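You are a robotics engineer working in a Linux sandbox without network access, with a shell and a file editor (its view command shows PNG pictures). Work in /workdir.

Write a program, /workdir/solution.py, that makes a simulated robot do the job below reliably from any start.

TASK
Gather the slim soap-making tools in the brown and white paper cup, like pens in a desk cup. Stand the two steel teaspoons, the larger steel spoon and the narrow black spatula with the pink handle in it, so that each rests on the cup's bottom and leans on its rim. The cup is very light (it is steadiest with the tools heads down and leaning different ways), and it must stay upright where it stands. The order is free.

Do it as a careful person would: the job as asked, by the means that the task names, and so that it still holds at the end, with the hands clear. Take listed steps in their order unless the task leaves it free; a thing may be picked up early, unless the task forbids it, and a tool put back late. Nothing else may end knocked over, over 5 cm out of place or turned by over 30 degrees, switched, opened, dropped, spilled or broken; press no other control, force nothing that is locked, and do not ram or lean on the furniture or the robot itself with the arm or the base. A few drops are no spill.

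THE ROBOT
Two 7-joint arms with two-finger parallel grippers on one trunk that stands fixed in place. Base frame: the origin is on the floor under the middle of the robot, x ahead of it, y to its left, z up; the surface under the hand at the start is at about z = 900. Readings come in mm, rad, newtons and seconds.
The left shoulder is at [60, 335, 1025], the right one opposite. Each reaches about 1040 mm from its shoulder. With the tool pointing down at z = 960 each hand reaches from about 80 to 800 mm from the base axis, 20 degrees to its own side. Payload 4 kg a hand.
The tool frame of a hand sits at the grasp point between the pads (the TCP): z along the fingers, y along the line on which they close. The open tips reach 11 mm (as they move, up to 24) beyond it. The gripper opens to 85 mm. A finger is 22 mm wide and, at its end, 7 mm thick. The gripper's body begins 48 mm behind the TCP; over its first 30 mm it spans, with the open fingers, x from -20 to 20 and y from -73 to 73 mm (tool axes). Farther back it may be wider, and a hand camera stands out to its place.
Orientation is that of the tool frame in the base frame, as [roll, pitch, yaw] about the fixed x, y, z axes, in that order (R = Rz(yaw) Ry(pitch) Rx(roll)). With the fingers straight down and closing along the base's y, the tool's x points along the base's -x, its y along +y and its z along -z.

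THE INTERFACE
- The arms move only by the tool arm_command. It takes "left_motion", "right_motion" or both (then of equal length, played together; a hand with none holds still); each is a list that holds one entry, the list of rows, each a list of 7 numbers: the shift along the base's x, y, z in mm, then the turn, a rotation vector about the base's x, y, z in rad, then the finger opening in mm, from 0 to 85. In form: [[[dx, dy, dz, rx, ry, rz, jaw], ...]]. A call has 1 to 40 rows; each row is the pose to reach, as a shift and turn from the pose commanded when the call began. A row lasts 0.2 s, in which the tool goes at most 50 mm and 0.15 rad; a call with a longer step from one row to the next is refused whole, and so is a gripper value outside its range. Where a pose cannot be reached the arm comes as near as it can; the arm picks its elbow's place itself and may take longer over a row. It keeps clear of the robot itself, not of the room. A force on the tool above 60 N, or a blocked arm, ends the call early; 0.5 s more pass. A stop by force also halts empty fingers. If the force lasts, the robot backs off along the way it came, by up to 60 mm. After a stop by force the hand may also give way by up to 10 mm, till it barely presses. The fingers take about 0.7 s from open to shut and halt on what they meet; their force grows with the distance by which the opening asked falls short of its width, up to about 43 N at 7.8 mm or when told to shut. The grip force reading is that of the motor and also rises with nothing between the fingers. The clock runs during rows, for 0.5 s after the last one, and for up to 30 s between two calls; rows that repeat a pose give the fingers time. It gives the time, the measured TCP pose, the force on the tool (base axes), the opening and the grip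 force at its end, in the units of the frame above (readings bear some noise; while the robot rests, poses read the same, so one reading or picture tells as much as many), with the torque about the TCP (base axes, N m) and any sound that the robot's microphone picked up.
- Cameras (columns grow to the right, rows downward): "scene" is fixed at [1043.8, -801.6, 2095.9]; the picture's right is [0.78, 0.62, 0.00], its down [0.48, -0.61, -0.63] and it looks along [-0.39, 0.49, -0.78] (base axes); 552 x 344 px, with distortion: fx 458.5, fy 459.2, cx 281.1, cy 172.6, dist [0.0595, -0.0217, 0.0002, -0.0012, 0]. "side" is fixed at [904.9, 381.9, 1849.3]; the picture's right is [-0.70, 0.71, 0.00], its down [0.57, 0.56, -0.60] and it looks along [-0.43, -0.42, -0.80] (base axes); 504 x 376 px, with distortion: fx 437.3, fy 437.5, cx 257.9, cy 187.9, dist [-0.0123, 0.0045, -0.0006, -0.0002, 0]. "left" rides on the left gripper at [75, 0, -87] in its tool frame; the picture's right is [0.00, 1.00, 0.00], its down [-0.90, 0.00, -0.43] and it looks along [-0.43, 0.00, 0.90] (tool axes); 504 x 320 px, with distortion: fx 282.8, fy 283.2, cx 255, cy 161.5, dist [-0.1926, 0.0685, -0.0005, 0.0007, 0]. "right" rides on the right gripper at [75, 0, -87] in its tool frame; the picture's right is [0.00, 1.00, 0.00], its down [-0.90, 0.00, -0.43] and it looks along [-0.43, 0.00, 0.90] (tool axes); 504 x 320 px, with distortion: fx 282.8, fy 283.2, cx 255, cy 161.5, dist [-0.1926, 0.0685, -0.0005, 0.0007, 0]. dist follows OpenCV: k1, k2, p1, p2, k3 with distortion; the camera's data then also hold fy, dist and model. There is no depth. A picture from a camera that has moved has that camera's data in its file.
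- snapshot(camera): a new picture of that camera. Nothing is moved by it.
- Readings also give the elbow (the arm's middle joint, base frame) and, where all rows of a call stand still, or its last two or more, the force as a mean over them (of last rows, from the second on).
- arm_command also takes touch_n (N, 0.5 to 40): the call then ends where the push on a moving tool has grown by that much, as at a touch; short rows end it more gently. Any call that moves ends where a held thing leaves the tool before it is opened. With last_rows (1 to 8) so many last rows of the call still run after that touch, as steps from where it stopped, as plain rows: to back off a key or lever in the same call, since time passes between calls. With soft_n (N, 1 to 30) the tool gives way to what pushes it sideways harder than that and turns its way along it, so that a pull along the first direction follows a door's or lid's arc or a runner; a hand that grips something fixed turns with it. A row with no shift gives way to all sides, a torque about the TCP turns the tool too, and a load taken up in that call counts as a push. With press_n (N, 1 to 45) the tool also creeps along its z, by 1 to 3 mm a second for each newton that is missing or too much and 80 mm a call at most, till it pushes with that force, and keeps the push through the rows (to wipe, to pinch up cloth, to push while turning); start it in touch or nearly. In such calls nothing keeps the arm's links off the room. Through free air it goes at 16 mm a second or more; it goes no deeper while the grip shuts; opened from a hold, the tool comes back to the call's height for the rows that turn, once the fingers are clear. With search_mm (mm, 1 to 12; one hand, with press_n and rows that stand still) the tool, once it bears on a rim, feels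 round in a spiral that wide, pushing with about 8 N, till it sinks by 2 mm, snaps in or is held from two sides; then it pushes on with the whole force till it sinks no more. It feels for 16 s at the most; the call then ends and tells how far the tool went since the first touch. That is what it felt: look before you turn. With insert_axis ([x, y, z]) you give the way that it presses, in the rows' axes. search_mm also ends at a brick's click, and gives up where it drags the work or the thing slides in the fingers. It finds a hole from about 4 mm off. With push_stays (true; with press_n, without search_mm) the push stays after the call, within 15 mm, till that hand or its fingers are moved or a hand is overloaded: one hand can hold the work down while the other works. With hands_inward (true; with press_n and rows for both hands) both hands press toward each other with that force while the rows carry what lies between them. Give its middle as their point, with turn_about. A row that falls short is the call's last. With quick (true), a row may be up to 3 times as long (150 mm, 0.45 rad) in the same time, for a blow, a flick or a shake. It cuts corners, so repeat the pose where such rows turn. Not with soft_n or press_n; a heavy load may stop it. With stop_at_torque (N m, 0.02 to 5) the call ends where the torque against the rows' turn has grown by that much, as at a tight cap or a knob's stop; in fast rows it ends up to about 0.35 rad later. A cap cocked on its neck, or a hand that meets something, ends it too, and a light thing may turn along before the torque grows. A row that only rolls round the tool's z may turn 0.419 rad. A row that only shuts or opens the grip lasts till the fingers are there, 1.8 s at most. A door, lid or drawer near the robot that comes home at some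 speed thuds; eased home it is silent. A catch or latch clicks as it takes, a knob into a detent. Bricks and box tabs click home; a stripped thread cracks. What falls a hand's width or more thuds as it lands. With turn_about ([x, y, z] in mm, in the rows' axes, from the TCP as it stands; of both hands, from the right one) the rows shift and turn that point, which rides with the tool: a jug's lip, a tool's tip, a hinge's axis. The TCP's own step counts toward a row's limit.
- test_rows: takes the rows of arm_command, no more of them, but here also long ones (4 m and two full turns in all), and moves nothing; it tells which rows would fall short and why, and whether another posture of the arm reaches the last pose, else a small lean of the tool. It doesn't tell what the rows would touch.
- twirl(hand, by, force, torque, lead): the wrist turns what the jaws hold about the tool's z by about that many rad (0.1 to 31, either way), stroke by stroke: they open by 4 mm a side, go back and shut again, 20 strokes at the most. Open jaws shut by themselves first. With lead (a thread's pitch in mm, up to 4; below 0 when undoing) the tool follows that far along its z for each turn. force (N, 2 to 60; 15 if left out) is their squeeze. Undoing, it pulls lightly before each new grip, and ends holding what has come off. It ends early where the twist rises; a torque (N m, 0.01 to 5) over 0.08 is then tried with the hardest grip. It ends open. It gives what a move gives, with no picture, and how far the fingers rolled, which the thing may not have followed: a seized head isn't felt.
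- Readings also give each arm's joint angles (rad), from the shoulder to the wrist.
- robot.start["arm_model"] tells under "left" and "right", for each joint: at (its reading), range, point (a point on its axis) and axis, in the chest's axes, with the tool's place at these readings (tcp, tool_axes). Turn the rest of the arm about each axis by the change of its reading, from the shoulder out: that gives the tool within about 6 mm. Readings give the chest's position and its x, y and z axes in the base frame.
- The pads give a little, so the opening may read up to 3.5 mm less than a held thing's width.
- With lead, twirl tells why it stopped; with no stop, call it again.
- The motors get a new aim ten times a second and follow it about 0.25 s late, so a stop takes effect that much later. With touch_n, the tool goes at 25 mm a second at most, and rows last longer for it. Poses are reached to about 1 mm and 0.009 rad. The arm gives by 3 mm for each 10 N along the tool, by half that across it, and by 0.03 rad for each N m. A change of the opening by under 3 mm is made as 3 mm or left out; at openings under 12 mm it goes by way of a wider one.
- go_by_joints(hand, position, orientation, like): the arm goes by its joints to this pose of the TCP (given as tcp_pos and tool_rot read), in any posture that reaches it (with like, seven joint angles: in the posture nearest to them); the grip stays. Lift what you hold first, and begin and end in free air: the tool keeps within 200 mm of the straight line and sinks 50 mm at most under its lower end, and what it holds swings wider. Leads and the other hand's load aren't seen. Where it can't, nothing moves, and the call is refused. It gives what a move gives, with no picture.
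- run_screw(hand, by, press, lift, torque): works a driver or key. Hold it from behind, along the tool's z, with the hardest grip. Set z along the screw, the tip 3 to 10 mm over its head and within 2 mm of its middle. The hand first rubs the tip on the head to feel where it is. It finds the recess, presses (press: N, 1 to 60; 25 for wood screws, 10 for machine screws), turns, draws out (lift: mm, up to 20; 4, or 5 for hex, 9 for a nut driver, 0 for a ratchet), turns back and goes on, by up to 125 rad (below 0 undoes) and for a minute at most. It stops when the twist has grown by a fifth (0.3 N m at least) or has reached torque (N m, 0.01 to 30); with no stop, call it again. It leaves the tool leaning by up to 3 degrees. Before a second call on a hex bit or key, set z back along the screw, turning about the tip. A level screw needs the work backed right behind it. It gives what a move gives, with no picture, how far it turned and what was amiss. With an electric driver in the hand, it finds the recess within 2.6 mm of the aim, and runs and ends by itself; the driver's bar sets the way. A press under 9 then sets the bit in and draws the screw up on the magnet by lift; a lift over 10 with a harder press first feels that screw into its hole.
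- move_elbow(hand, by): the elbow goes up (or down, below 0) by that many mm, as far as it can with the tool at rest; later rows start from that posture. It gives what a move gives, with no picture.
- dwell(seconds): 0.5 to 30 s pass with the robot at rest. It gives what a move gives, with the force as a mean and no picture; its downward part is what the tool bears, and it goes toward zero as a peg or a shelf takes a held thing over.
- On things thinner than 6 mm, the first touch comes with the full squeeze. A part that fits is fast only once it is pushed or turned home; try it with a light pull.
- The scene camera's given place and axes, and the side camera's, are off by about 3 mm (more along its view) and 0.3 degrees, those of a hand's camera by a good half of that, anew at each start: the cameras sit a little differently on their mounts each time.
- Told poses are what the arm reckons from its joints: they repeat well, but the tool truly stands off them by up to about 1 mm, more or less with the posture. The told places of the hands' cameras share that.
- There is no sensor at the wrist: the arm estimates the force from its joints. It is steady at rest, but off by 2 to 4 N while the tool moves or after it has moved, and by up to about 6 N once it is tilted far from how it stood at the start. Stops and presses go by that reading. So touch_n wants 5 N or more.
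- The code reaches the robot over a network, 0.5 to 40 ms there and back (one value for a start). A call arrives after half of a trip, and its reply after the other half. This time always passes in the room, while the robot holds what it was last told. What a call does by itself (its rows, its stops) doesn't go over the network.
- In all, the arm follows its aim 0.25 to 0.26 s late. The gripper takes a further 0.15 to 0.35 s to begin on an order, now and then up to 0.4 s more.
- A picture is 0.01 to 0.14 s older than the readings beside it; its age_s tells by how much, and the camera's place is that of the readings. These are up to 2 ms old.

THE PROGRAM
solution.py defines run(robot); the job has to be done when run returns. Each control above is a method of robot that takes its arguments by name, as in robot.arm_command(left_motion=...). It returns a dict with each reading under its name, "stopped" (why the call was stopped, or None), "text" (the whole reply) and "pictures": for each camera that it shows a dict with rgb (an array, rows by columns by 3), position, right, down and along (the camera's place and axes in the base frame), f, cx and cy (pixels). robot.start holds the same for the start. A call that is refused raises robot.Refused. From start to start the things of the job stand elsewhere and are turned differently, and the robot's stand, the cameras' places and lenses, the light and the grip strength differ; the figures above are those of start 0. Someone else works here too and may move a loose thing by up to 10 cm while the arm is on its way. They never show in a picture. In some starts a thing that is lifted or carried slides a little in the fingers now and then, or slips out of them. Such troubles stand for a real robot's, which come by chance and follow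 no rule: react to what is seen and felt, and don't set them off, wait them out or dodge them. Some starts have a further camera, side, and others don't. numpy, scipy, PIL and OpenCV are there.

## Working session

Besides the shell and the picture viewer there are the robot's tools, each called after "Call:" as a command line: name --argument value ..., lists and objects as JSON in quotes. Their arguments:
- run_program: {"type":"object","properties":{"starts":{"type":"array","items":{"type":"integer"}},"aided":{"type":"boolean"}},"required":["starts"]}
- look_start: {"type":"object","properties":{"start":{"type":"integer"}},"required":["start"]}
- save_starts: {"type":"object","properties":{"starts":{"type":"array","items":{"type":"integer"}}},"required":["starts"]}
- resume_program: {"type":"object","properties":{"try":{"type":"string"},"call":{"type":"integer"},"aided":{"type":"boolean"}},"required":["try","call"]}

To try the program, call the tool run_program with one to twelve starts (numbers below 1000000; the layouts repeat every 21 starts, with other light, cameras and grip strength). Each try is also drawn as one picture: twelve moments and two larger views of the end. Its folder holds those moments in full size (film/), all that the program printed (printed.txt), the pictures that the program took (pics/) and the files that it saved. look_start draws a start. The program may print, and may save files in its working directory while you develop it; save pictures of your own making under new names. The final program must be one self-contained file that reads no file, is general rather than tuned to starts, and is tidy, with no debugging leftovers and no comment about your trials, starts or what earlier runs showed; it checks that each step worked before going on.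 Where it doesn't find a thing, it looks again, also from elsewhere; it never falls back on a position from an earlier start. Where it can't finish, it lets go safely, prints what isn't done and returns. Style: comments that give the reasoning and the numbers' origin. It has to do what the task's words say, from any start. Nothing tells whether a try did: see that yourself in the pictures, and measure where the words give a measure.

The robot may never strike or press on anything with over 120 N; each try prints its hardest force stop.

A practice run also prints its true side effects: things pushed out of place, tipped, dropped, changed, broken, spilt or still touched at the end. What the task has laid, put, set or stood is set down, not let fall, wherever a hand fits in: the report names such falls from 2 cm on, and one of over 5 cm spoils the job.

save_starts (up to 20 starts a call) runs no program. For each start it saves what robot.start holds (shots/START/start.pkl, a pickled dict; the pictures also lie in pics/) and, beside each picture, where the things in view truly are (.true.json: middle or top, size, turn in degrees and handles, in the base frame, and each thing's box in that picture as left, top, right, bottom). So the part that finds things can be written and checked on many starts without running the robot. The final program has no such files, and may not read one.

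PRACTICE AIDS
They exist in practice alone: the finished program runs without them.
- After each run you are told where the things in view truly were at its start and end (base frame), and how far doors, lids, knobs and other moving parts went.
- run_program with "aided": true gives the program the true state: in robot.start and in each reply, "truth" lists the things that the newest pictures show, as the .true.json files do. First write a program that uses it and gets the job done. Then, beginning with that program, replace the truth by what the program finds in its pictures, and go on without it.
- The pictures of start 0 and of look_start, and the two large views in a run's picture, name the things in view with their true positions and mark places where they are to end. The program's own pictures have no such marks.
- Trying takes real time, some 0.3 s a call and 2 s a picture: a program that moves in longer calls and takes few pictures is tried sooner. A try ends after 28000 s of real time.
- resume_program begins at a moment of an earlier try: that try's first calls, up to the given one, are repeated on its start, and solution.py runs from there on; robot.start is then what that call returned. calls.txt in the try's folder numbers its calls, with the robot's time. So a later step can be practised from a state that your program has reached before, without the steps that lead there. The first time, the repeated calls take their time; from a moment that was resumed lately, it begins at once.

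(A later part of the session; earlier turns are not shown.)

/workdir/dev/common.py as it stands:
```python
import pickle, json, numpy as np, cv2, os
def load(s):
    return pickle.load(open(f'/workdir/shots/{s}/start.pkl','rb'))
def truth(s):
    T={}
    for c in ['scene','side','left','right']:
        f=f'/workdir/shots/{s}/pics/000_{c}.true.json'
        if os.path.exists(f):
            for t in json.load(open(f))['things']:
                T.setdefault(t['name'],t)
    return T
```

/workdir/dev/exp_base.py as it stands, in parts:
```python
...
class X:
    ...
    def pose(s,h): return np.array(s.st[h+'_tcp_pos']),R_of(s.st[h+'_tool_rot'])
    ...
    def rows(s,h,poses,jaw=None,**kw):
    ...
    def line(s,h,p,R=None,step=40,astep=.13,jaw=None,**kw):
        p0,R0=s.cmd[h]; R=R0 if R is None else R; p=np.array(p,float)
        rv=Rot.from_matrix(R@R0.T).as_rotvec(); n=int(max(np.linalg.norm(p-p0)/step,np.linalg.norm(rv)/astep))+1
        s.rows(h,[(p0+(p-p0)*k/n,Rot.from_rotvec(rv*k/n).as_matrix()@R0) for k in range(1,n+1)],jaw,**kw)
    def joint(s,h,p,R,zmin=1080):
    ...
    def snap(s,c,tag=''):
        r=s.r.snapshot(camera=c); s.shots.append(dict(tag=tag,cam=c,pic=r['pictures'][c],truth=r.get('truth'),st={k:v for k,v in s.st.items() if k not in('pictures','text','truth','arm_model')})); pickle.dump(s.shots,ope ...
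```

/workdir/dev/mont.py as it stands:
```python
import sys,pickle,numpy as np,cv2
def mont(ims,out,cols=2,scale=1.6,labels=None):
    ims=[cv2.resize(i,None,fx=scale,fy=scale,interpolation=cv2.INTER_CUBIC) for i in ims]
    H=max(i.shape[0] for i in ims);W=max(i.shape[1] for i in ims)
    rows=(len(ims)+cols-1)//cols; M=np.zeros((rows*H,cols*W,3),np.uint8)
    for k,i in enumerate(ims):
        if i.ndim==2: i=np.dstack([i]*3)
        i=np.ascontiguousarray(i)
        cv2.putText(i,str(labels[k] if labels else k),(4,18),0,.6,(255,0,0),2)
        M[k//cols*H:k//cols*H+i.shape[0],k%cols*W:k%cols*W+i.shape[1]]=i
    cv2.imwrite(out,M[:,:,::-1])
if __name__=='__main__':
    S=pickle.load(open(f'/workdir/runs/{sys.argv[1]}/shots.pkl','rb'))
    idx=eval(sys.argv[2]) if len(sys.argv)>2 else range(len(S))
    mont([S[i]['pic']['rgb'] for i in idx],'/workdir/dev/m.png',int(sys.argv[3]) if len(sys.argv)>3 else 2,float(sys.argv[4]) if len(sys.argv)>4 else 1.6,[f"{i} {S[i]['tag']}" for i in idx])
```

View /workdir/dev/m.png

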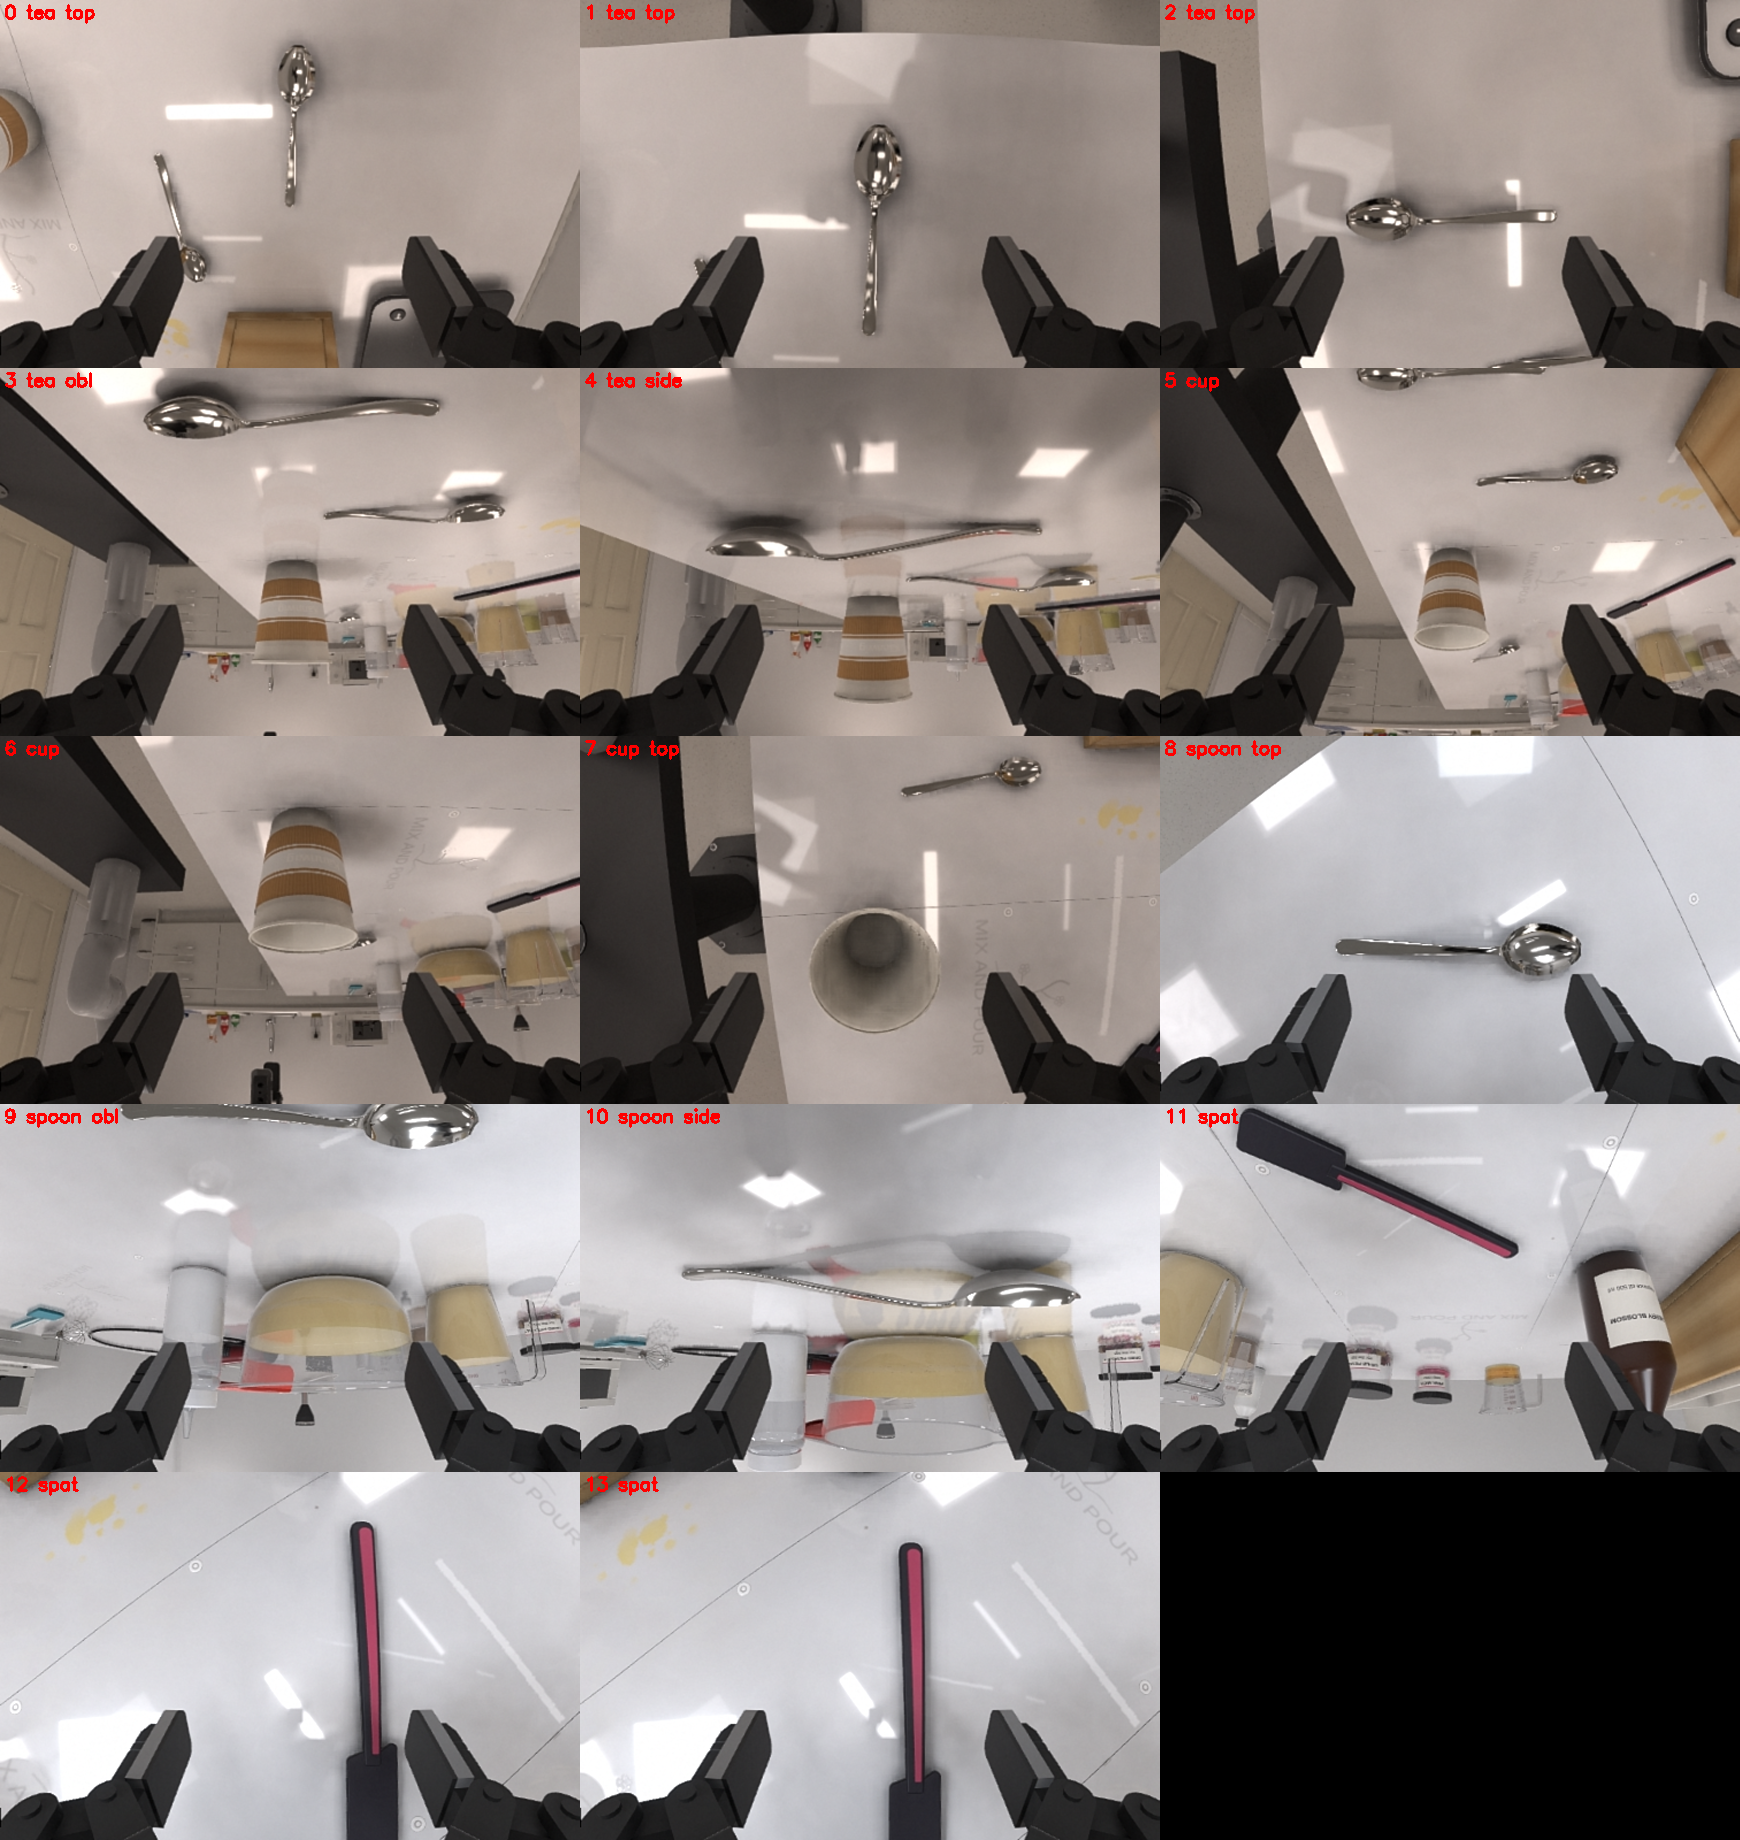

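```bash
cd /workdir/dev; cat >> common.py <<'E'
def project(pic,P):
    d=P-pic['position']; z=d@pic['along']; x=d@pic['right']/z; y=d@pic['down']/z
    k1,k2,p1,p2,k3=pic['dist']; r2=x*x+y*y; k=1+r2*(k1+r2*(k2+r2*k3))
    return np.stack([pic['f']*(x*k+2*p1*x*y+p2*(r2+2*x*x))+pic['cx'],pic['fy']*(y*k+p1*(r2+2*y*y)+2*p2*x*y)+pic['cy']],-1)
def plane(pic,o,a,b,ra,rb,res,grid=10):
    A=np.arange(ra[0],ra[1],res);B=np.arange(rb[1],rb[0],-res)
    P=np.array(o)+A[None,:,None]*np.array(a)+B[:,None,None]*np.array(b)
    uv=project(pic,P).astype(np.float32)
    im=cv2.remap(pic['rgb'],uv[...,0],uv[...,1],cv2.INTER_CUBIC)
    if grid:
        ov=im.copy()
        for g in range(-1000,2000,grid):
            if ra[0]<=g<ra[1]: x=int(round((g-ra[0])/res)); cv2.line(ov,(x,0),(x,9999),(0,0,255),1); cv2.putText(im,str(g),(x+1,10),0,.33,(200,0,0))
            if rb[0]<=g<rb[1]: y=int(round((rb[1]-g)/res)); cv2.line(ov,(0,y),(9999,y),(0,0,255),1); cv2.putText(im,str(g),(0,y-1),0,.33,(200,0,0))
        im=cv2.addWeighted(im,.75,ov,.25,0)
    return im
def shots(run): return pickle.load(open(f'/workdir/runs/{run}/shots.pkl','rb'))
def uv(yaw): a=np.radians(yaw); return np.array([np.cos(a),np.sin(a),0]),np.array([-np.sin(a),np.cos(a),0])
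E
python3 -c "
from common import *
S=shots('005_start0'); Z=[0,0,1]
u,v=uv(177); o=[499,267,900]
ims=[plane(S[4]['pic'],o,u,Z,(-125,125),(-10,25),.18),plane(S[2]['pic'],[499,267,907],u,v,(-125,125),(-20,20),.18),plane(S[1]['pic'],[499,267,907],u,v,(-125,125),(-20,20),.18)]
u,v=uv(58); o=[559,-403,900]
ims+=[plane(S[10]['pic'],o,u,Z,(-125,125),(-10,25),.18),plane(S[8]['pic'],[559,-403,909],u,v,(-125,125),(-25,25),.18)]
u,v=uv(54)
ims+=[plane(S[11]['pic'],[848,-112,905],u,v,(-125,125),(-25,25),.18),plane(S[13]['pic'],[848,-112,905],u,v,(-125,125),(-25,25),.18)]
cv2.imwrite('m.png',np.vstack(ims)[:,:,::-1])
print(S[4]['pic']['position'],S[10]['pic']['position'],S[3]['pic']['position'])
ims=[plane(S[k]['pic'],[483,6,900],[1,0,0],Z,(-60,60),(-10,130),.25) for k in(3,4)]+[plane(S[7]['pic'],[483,6,z],[1,0,0],[0,1,0],(-60,60),(-70,70),.25) for z in (1011,905)]
cv2.imwrite('m2.png',np.hstack(ims)[:,:,::-1])
"
```

```text
[503.7 392.9 943.9] [ 443.  -329.2  948.7] [ 503.3  382.3 1016.2]
```

View /workdir/dev/m.png

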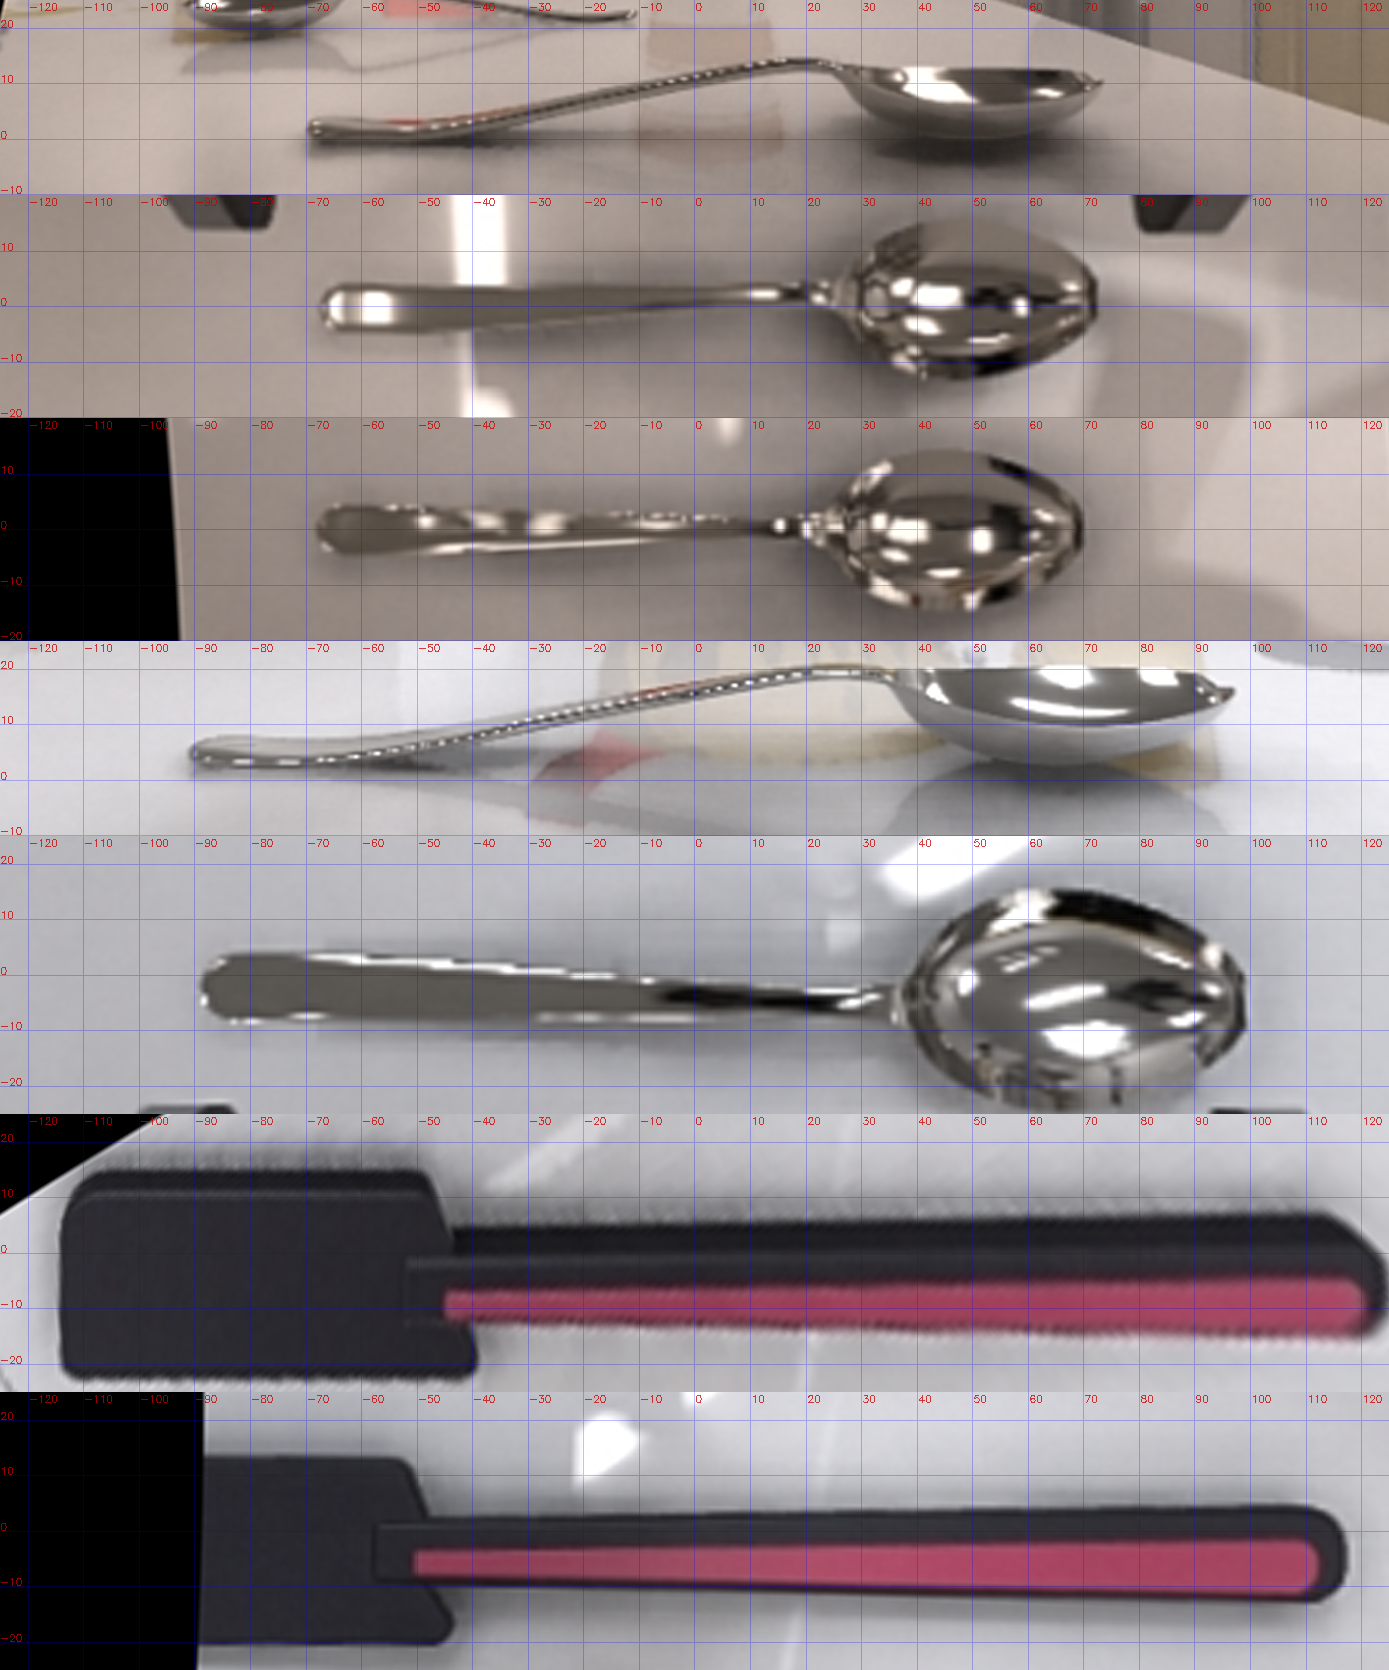

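View /workdir/dev/m2.png

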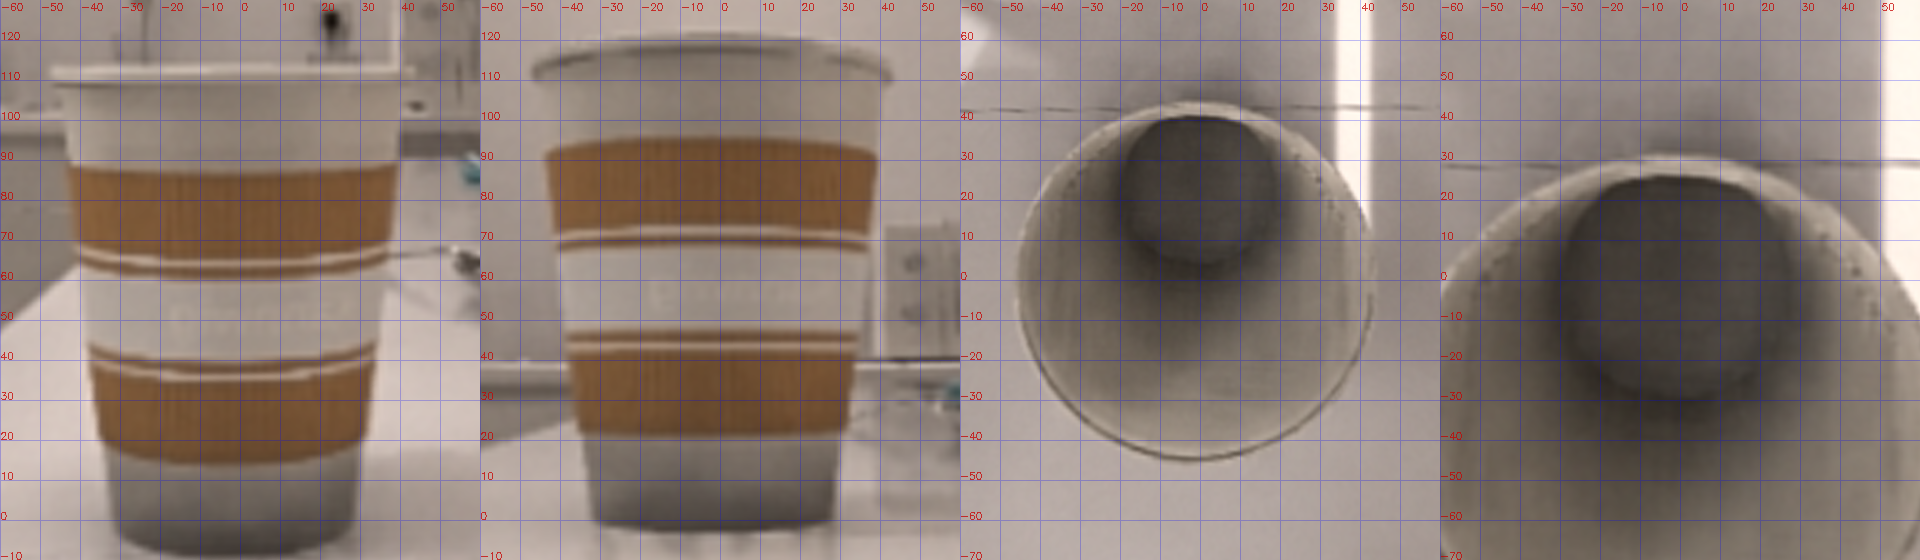

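```bash
cd /workdir/dev; cat >> exp_base.py <<'E'
def tilted(zdir_az,tilt,camlow):
    a=np.radians(zdir_az); t=np.radians(tilt); u=np.array([np.cos(a),np.sin(a),0])
    z=u*np.sin(t)-np.array([0,0,np.cos(t)]); x=u*np.cos(t)+np.array([0,0,np.sin(t)])
    if camlow: x=-x
    return np.array([x,np.cross(z,x),z]).T
def tr(r,name):
    for t in r.get('truth') or []:
        if t['name']==name: return t
def short(t): return None if t is None else {k:t.get(k) for k in('centre','yaw','tilt','foot_top_z','handles')}
def Rz(a): return Rot.from_euler('z',a,degrees=True).as_matrix()
def grasp_pose(c,yaw,along,tau,camlow,clear=0):
    u=np.array([np.cos(np.radians(yaw)),np.sin(np.radians(yaw)),0]); t=np.radians(tau)
    corner=np.array([c[0],c[1],900+clear])+along*u
    p=corner-u*(24*np.sin(t)-11*np.cos(t))+np.array([0,0,24*np.cos(t)+11*abs(np.sin(t))])
    return p,tilted(yaw,tau,camlow)
E
cat > exp1.py <<'E'
def run(robot):
    x=X(robot)
    h='left'; name='teaspoon'
    x.line('right',[400,-400,1200])
    for tau,along,camlow in [(30,-40,True),(30,-52,True),(40,-38,True),(15,-56,True)]:
        t=tr(x.snap('side'),name); print('====',tau,along,short(t))
        p,R=grasp_pose(t['centre'],t['yaw'],along,tau,camlow)
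        x.joint(h,p+[0,0,120],R)
        x.line(h,p+[0,0,8],jaw=20); x.snap(h,'pre')
        x.line(h,p+[0,0,-6],step=1.2,touch_n=5); print(x.st['text'].split('\n')[0:3]); print('touch dz',x.pose(h)[0]-p)
        pt=x.pose(h)[0]
        x.line(h,np.array([p[0],p[1],pt[2]+0.8]))
        x.rows(h,[x.cmd[h]]*2,jaw=0); print('dz',x.pose(h)[0]-p); print(short(tr(x.snap(h,'shut'),name)))
        x.line(h,p+[0,0,50],step=10); print(short(tr(x.snap(h,'up'),name)))
        robot.dwell(seconds=5); print(short(tr(x.snap(h,'up5'),name)))
        x.line(h,p+[0,0,2],step=10); x.rows(h,[x.cmd[h]]*2,jaw=20); x.line(h,p+[0,0,120])
E
cat kin0.py exp_base.py exp1.py > ../solution.py
```

```text
(no output)
```

Call:
run_program --starts '[0]' --aided true

```text
start 0: the program ran to its end; ended at 76 s after 61 calls; force stops 0; side effects: none; picture: runs/006_start0/film.png
truly, at the start (base frame, mm): mica spoon middle [499.0, 267.0, 907.0], turned 177.0 degrees; teaspoon middle [585.0, 158.0, 907.0], turned 9.0 degrees; spoon middle [559.0, -403.0, 909.0], turned 58.0 degrees; silicone spatula middle [848.0, -112.0, 904.0], turned 54.0 degrees; used paper cup middle [483.0, 6.0, 956.0], turned 163.0 degrees
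truly, at the end (base frame, mm): mica spoon middle [499.0, 267.0, 907.0], turned 177.0 degrees; used cup top [483.0, 6.0, 905.0], turned 163.0 degrees; teaspoon middle [583.0, 175.0, 907.0], turned -1.0 degrees; spoon middle [559.0, -403.0, 909.0], turned 58.0 degrees; silicone spatula middle [848.0, -112.0, 904.0], turned 54.0 degrees; used paper cup middle [483.0, 6.0, 956.0], turned 163.0 degrees; digital scale tare button middle [694.0, 380.0, 919.0], slid to -0.0 (shut 0.0, open 2.0); digital scale middle [780.0, 435.0, 909.0], turned -90.0 degrees; nozzle cap middle [704.0, -632.0, 1061.0], turned -70.0 degrees; loaf mould liner middle [925.0, 255.0, 968.0], turned -89.0 degrees; wooden mould box middle [925.0, 255.0, 956.0], turned -89.0 degrees; fragrance bottle cap middle [948.0, 88.0, 1069.0], turned -90.0 degrees; fragrance bottle middle [948.0, 88.0, 987.0], turned -90.0 degrees; titanium dioxide bottle middle [704.0, -632.0, 975.0], turned -70.0 degrees
truly, parts that move: digital scale tare button slides from 0 (shut) to 2 (open) mm: -0 at the start, -0 to -0 on the way, -0 at the end
centre': [584.0, 166.0, 956.0], 'yaw': 1.0, 'tilt': 0, 'foot_top_z': [949.0, 963.0], 'handles': [[565.0, 165.0, 955.0]]}
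{'centre': [584.0, 165.0, 956.0], 'yaw': 1.0, 'tilt': 0, 'foot_top_z': [948.0, 963.0], 'handles': [[565.0, 165.0, 955.0]]}
left err 0.7 0.009 [ 0.38  0.36 -0.2   2.16  1.57  0.42  1.14] t 55.1 F [1.5, -0.9, 0.2] open 8.4 42.9
left err 0.8 0.009 [ 0.38  0.36 -0.2   2.16  1.57  0.42  1.14] t 56.5 F [1.4, -0.9, 0.6] open 20.1 0.2
left err 0.8 0.009 [-0.12  0.2  -0.77  1.95  0.94  0.65  1.87] t 58.0 F [1.4, 0.3, 0.8] open 20.1 0.1
==== 15 -56 {'centre': [584.0, 164.0, 907.0], 'yaw': 1.0, 'tilt': 0, 'foot_top_z': [900.0, 914.0], 'handles': [[564.0, 164.0, 907.0]]}
ik [-0.28  0.49 -1.07  1.51  0.64  1.22  2.25] 0.0
left err 0.1 0.009 [-0.2   0.43 -0.9   1.52  0.53  1.16  2.35] t 59.4 F [0.0, -0.1, 1.3] open 20.1 0.0
left err 1.1 0.008 [-0.13  0.53 -0.79  1.75  0.68  0.87  2.17] t 60.7 F [1.5, 2.2, -0.7] open 20.1 0.1
stopped stopped in row 10 (left hand): the force on the tool changed by as much as was asked; the commanded pose now lies on the row's line, as far along as the tool got
left err 6.3 0.008 [-0.12  0.55 -0.78  1.76  0.7   0.86  2.15] t 63.2 F [0.4, 1.6, 0.8] open 20.1 0.5
[]
['time: 63.2', 'left_tcp_pos: [531.8, 162.6, 926.3]', 'left_tool_rot: [-3.141, 0.266, -3.131]']
touch dz [-0.62138388 -0.49969191  0.27077067]
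left err 0.3 0.002 [-0.12  0.55 -0.78  1.76  0.7   0.86  2.16] t 63.9 F [0.4, 1.2, 0.4] open 20.1 0.0
left err 1.5 0.002 [-0.13  0.54 -0.78  1.76  0.7   0.86  2.16] t 65.3 F [-0.9, 0.8, 4.2] open 0.0 33.2
dz [0.27861612 0.40030809 2.47077067]
{'centre': [584.0, 165.0, 907.0], 'yaw': 0.0, 'tilt': 2, 'foot_top_z': [899.0, 915.0], 'handles': [[565.0, 164.0, 907.0]]}
stopped stopped in row 3 (left hand): the held thing left the tool; the commanded pose is now the measured one
left err 26.2 0.001 [-0.14  0.52 -0.81  1.72  0.66  0.91  2.2 ] t 66.2 F [-0.9, 0.7, 0.6] open 0.0 32.2
[]
{'centre': [584.0, 165.0, 907.0], 'yaw': 0.0, 'tilt': 0, 'foot_top_z': [900.0, 914.0], 'handles': [[564.0, 165.0, 907.0]]}
{'centre': [584.0, 165.0, 907.0], 'yaw': 0.0, 'tilt': 0, 'foot_top_z': [900.0, 914.0], 'handles': [[564.0, 165.0, 907.0]]}
left err 1.1 0.002 [-0.12  0.54 -0.78  1.76  0.69  0.86  2.16] t 73.0 F [0.5, 0.5, 2.1] open 0.0 33.5
left err 1.3 0.002 [-0.12  0.54 -0.78  1.76  0.7   0.86  2.16] t 74.5 F [0.8, 0.7, 3.8] open 20.1 0.0
left err 0.2 0.002 [-0.2   0.43 -0.89  1.52  0.53  1.16  2.35] t 75.7 F [-1.4, 0.6, -0.9] open 20.1 0.2
```

```bash
cd /workdir/dev; cut -c1-170 ../runs/006_start0/printed.txt | head -62; python3 mont.py 006_start0 "[1,2,3,6,7,8,11,12,13,16,17,18]" 3 1.1
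```

```text
right err 0.9 0.003 [-1.13  0.27 -1.29  1.24  0.27  1.81  3.06] t 2.7 F [2.1, 1.1, -0.5] open 85.1 0.1
==== 30 -40 {'centre': [585.0, 158.0, 907.0], 'yaw': 9.0, 'tilt': 0, 'foot_top_z': [900.0, 914.0], 'handles': [[566.0, 155.0, 907.0]]}
ik [ 0.12  0.28 -0.56  1.71  0.67  0.9   2.01] 0.0
left err 0.6 0.004 [ 0.19  0.27 -0.46  1.71  0.63  0.89  2.04] t 4.3 F [0.8, 0.0, 0.5] open 85.1 0.1
left err 0.4 0.004 [ 0.29  0.4  -0.34  1.93  0.91  0.61  1.7 ] t 6.0 F [0.5, 0.4, 0.1] open 19.8 0.0
stopped stopped in row 10 (left hand): the force on the tool changed by as much as was asked; the commanded pose now lies on the row's line, as far along as the tool got
left err 6.3 0.003 [ 0.3   0.42 -0.32  1.94  0.94  0.6   1.67] t 8.5 F [-0.4, -0.7, 1.7] open 19.8 0.6
[]
['time: 8.5', 'left_tcp_pos: [542.7, 151.6, 926.6]', 'left_tool_rot: [-3.138, 0.523, -2.983]']
touch dz [-0.34920142  0.24435375  0.31539031]
left err 0.9 0.001 [ 0.3   0.42 -0.32  1.94  0.94  0.59  1.67] t 9.3 F [0.0, -0.8, 1.0] open 19.8 0.1
left err 0.5 0.003 [ 0.3   0.42 -0.33  1.94  0.93  0.6   1.67] t 10.6 F [0.7, -0.4, 0.7] open 8.4 42.6
dz [-0.44920142  0.24435375  1.01539031]
{'centre': [585.0, 158.0, 907.0], 'yaw': 8.0, 'tilt': 0, 'foot_top_z': [900.0, 914.0], 'handles': [[566.0, 155.0, 907.0]]}
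left err 0.4 0.002 [ 0.23  0.35 -0.41  1.86  0.78  0.71  1.84] t 12.2 F [0.6, 1.9, 0.0] open 8.4 42.8
{'centre': [585.0, 158.0, 956.0], 'yaw': 8.0, 'tilt': 0, 'foot_top_z': [949.0, 963.0], 'handles': [[566.0, 155.0, 956.0]]}
{'centre': [585.0, 158.0, 956.0], 'yaw': 8.0, 'tilt': 0, 'foot_top_z': [948.0, 963.0], 'handles': [[566.0, 155.0, 955.0]]}
left err 1.0 0.003 [ 0.3   0.42 -0.33  1.94  0.93  0.6   1.67] t 19.6 F [0.0, 0.2, 0.7] open 8.4 43.5
left err 0.8 0.003 [ 0.3   0.42 -0.33  1.94  0.93  0.6   1.68] t 20.9 F [-0.7, 0.0, 1.1] open 20.1 0.0
left err 0.9 0.002 [ 0.16  0.26 -0.48  1.72  0.63  0.88  2.04] t 22.1 F [2.0, 1.3, -0.3] open 20.1 0.1
==== 30 -52 {'centre': [586.0, 160.0, 907.0], 'yaw': 8.0, 'tilt': 13, 'foot_top_z': [897.0, 918.0], 'handles': [[567.0, 157.0, 907.0]]}
ik [ 0.15  0.24 -0.5   1.75  0.63  0.87  2.04] 0.0
left err 0.7 0.007 [ 0.17  0.24 -0.49  1.75  0.63  0.87  2.04] t 22.9 F [1.9, -1.2, -0.1] open 20.1 0.0
left err 0.3 0.008 [ 0.29  0.39 -0.36  1.96  0.94  0.61  1.68] t 24.0 F [1.0, 0.6, 1.0] open 20.1 0.1
stopped stopped in row 10 (left hand): the force on the tool changed by as much as was asked; the commanded pose now lies on the row's line, as far along as the tool got
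left err 6.4 0.006 [ 0.3   0.4  -0.35  1.97  0.96  0.6   1.65] t 26.6 F [0.2, 0.0, 1.6] open 20.1 0.0
[]
['time: 26.6', 'left_tcp_pos: [532.2, 152.4, 926.7]', 'left_tool_rot: [3.135, 0.525, -3.005]']
touch dz [ 0.14358605 -0.01872339  0.41539031]
left err 0.3 0.000 [ 0.3   0.4  -0.35  1.97  0.96  0.6   1.65] t 27.4 F [0.7, -0.3, 1.5] open 20.1 0.2
left err 1.3 0.003 [ 0.3   0.4  -0.35  1.97  0.96  0.6   1.65] t 28.7 F [0.8, -0.5, 4.0] open 0.0 33.2
dz [ 0.14358605 -0.51872339  2.41539031]
{'centre': [586.0, 160.0, 907.0], 'yaw': 6.0, 'tilt': 2, 'foot_top_z': [899.0, 915.0], 'handles': [[567.0, 158.0, 907.0]]}
stopped stopped in row 3 (left hand): the held thing left the tool; the commanded pose is now the measured one
left err 26.7 0.002 [ 0.26  0.36 -0.39  1.94  0.88  0.65  1.74] t 29.6 F [0.7, -1.3, -0.8] open 0.0 32.4
[]
{'centre': [585.0, 161.0, 907.0], 'yaw': 6.0, 'tilt': 0, 'foot_top_z': [900.0, 914.0], 'handles': [[566.0, 158.0, 907.0]]}
{'centre': [585.0, 161.0, 907.0], 'yaw': 6.0, 'tilt': 0, 'foot_top_z': [900.0, 914.0], 'handles': [[566.0, 158.0, 907.0]]}
left err 0.7 0.003 [ 0.29  0.4  -0.35  1.97  0.96  0.6   1.65] t 36.4 F [1.4, -0.6, 2.5] open 0.0 32.6
left err 0.7 0.003 [ 0.29  0.4  -0.35  1.97  0.96  0.6   1.65] t 37.8 F [0.3, 0.1, 1.6] open 20.1 0.1
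left err 0.5 0.002 [ 0.16  0.24 -0.5   1.75  0.64  0.88  2.04] t 38.9 F [1.6, -0.7, -0.1] open 20.1 0.1
==== 40 -38 {'centre': [585.0, 165.0, 907.0], 'yaw': 1.0, 'tilt': 0, 'foot_top_z': [900.0, 914.0], 'handles': [[565.0, 165.0, 907.0]]}
ik [ 0.15  0.16 -0.44  1.95  0.84  0.59  1.95] 0.0
left err 0.7 0.006 [ 0.15  0.16 -0.45  1.95  0.85  0.6   1.94] t 39.9 F [2.0, -0.5, -0.5] open 20.1 0.1
left err 0.3 0.005 [ 0.37  0.35 -0.22  2.15  1.52  0.43  1.19] t 41.5 F [-0.4, 0.6, 0.3] open 20.1 0.0
stopped stopped in row 10 (left hand): the force on the tool changed by as much as was asked; the commanded pose now lies on the row's line, as far along as the tool got
left err 6.3 0.007 [ 0.38  0.37 -0.21  2.16  1.58  0.43  1.13] t 44.1 F [-0.2, -1.9, 1.6] open 20.1 0.0
[]
['time: 44.1', 'left_tcp_pos: [540.6, 164.3, 925.7]', 'left_tool_rot: [-3.14, 0.696, -3.117]']
touch dz [0.59355998 0.08536551 0.24426966]
left err 0.9 0.003 [ 0.38  0.37 -0.21  2.16  1.57  0.43  1.13] t 44.8 F [0.5, -1.9, 0.1] open 20.1 0.0
left err 0.3 0.002 [ 0.38  0.37 -0.21  2.16  1.58  0.43  1.13] t 46.4 F [0.6, -2.0, 0.6] open 8.4 43.0
dz [ 0.19355998 -0.01463449  1.24426966]
{'centre': [585.0, 165.0, 907.0], 'yaw': 1.0, 'tilt': 0, 'foot_top_z': [900.0, 914.0], 'handles': [[565.0, 165.0, 907.0]]}
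left err 0.6 0.000 [ 0.31  0.26 -0.28  2.09  1.21  0.46  1.53] t 48.0 F [1.0, 0.3, -0.7] open 8.4 43.0
{'centre': [584.0, 166.0, 956.0], 'yaw': 1.0, 'tilt': 0, 'foot_top_z': [949.0, 963.0], 'handles': [[565.0, 165.0, 955.0]]}
{'centre': [584.0, 165.0, 956.0], 'yaw': 1.0, 'tilt': 0, 'foot_top_z': [948.0, 963.0], 'handles': [[565.0, 165.0, 955.0]]}
left err 0.7 0.009 [ 0.38  0.36 -0.2   2.16  1.57  0.42  1.14] t 55.1 F [1.5, -0.9, 0.2] open 8.4 42.9
left err 0.8 0.009 [ 0.38  0.36 -0.2   2.16  1.57  0.42  1.14] t 56.5 F [1.4, -0.9, 0.6] open 20.1 0.2
left err 0.8 0.009 [-0.12  0.2  -0.77  1.95  0.94  0.65  1.87] t 58.0 F [1.4, 0.3, 0.8] open 20.1 0.1
==== 15 -56 {'centre': [584.0, 164.0, 907.0], 'yaw': 1.0, 'tilt': 0, 'foot_top_z': [900.0, 914.0], 'handles': [[564.0, 164.0, 907.0]]}
ik [-0.28  0.49 -1.07  1.51  0.64  1.22  2.25] 0.0
```

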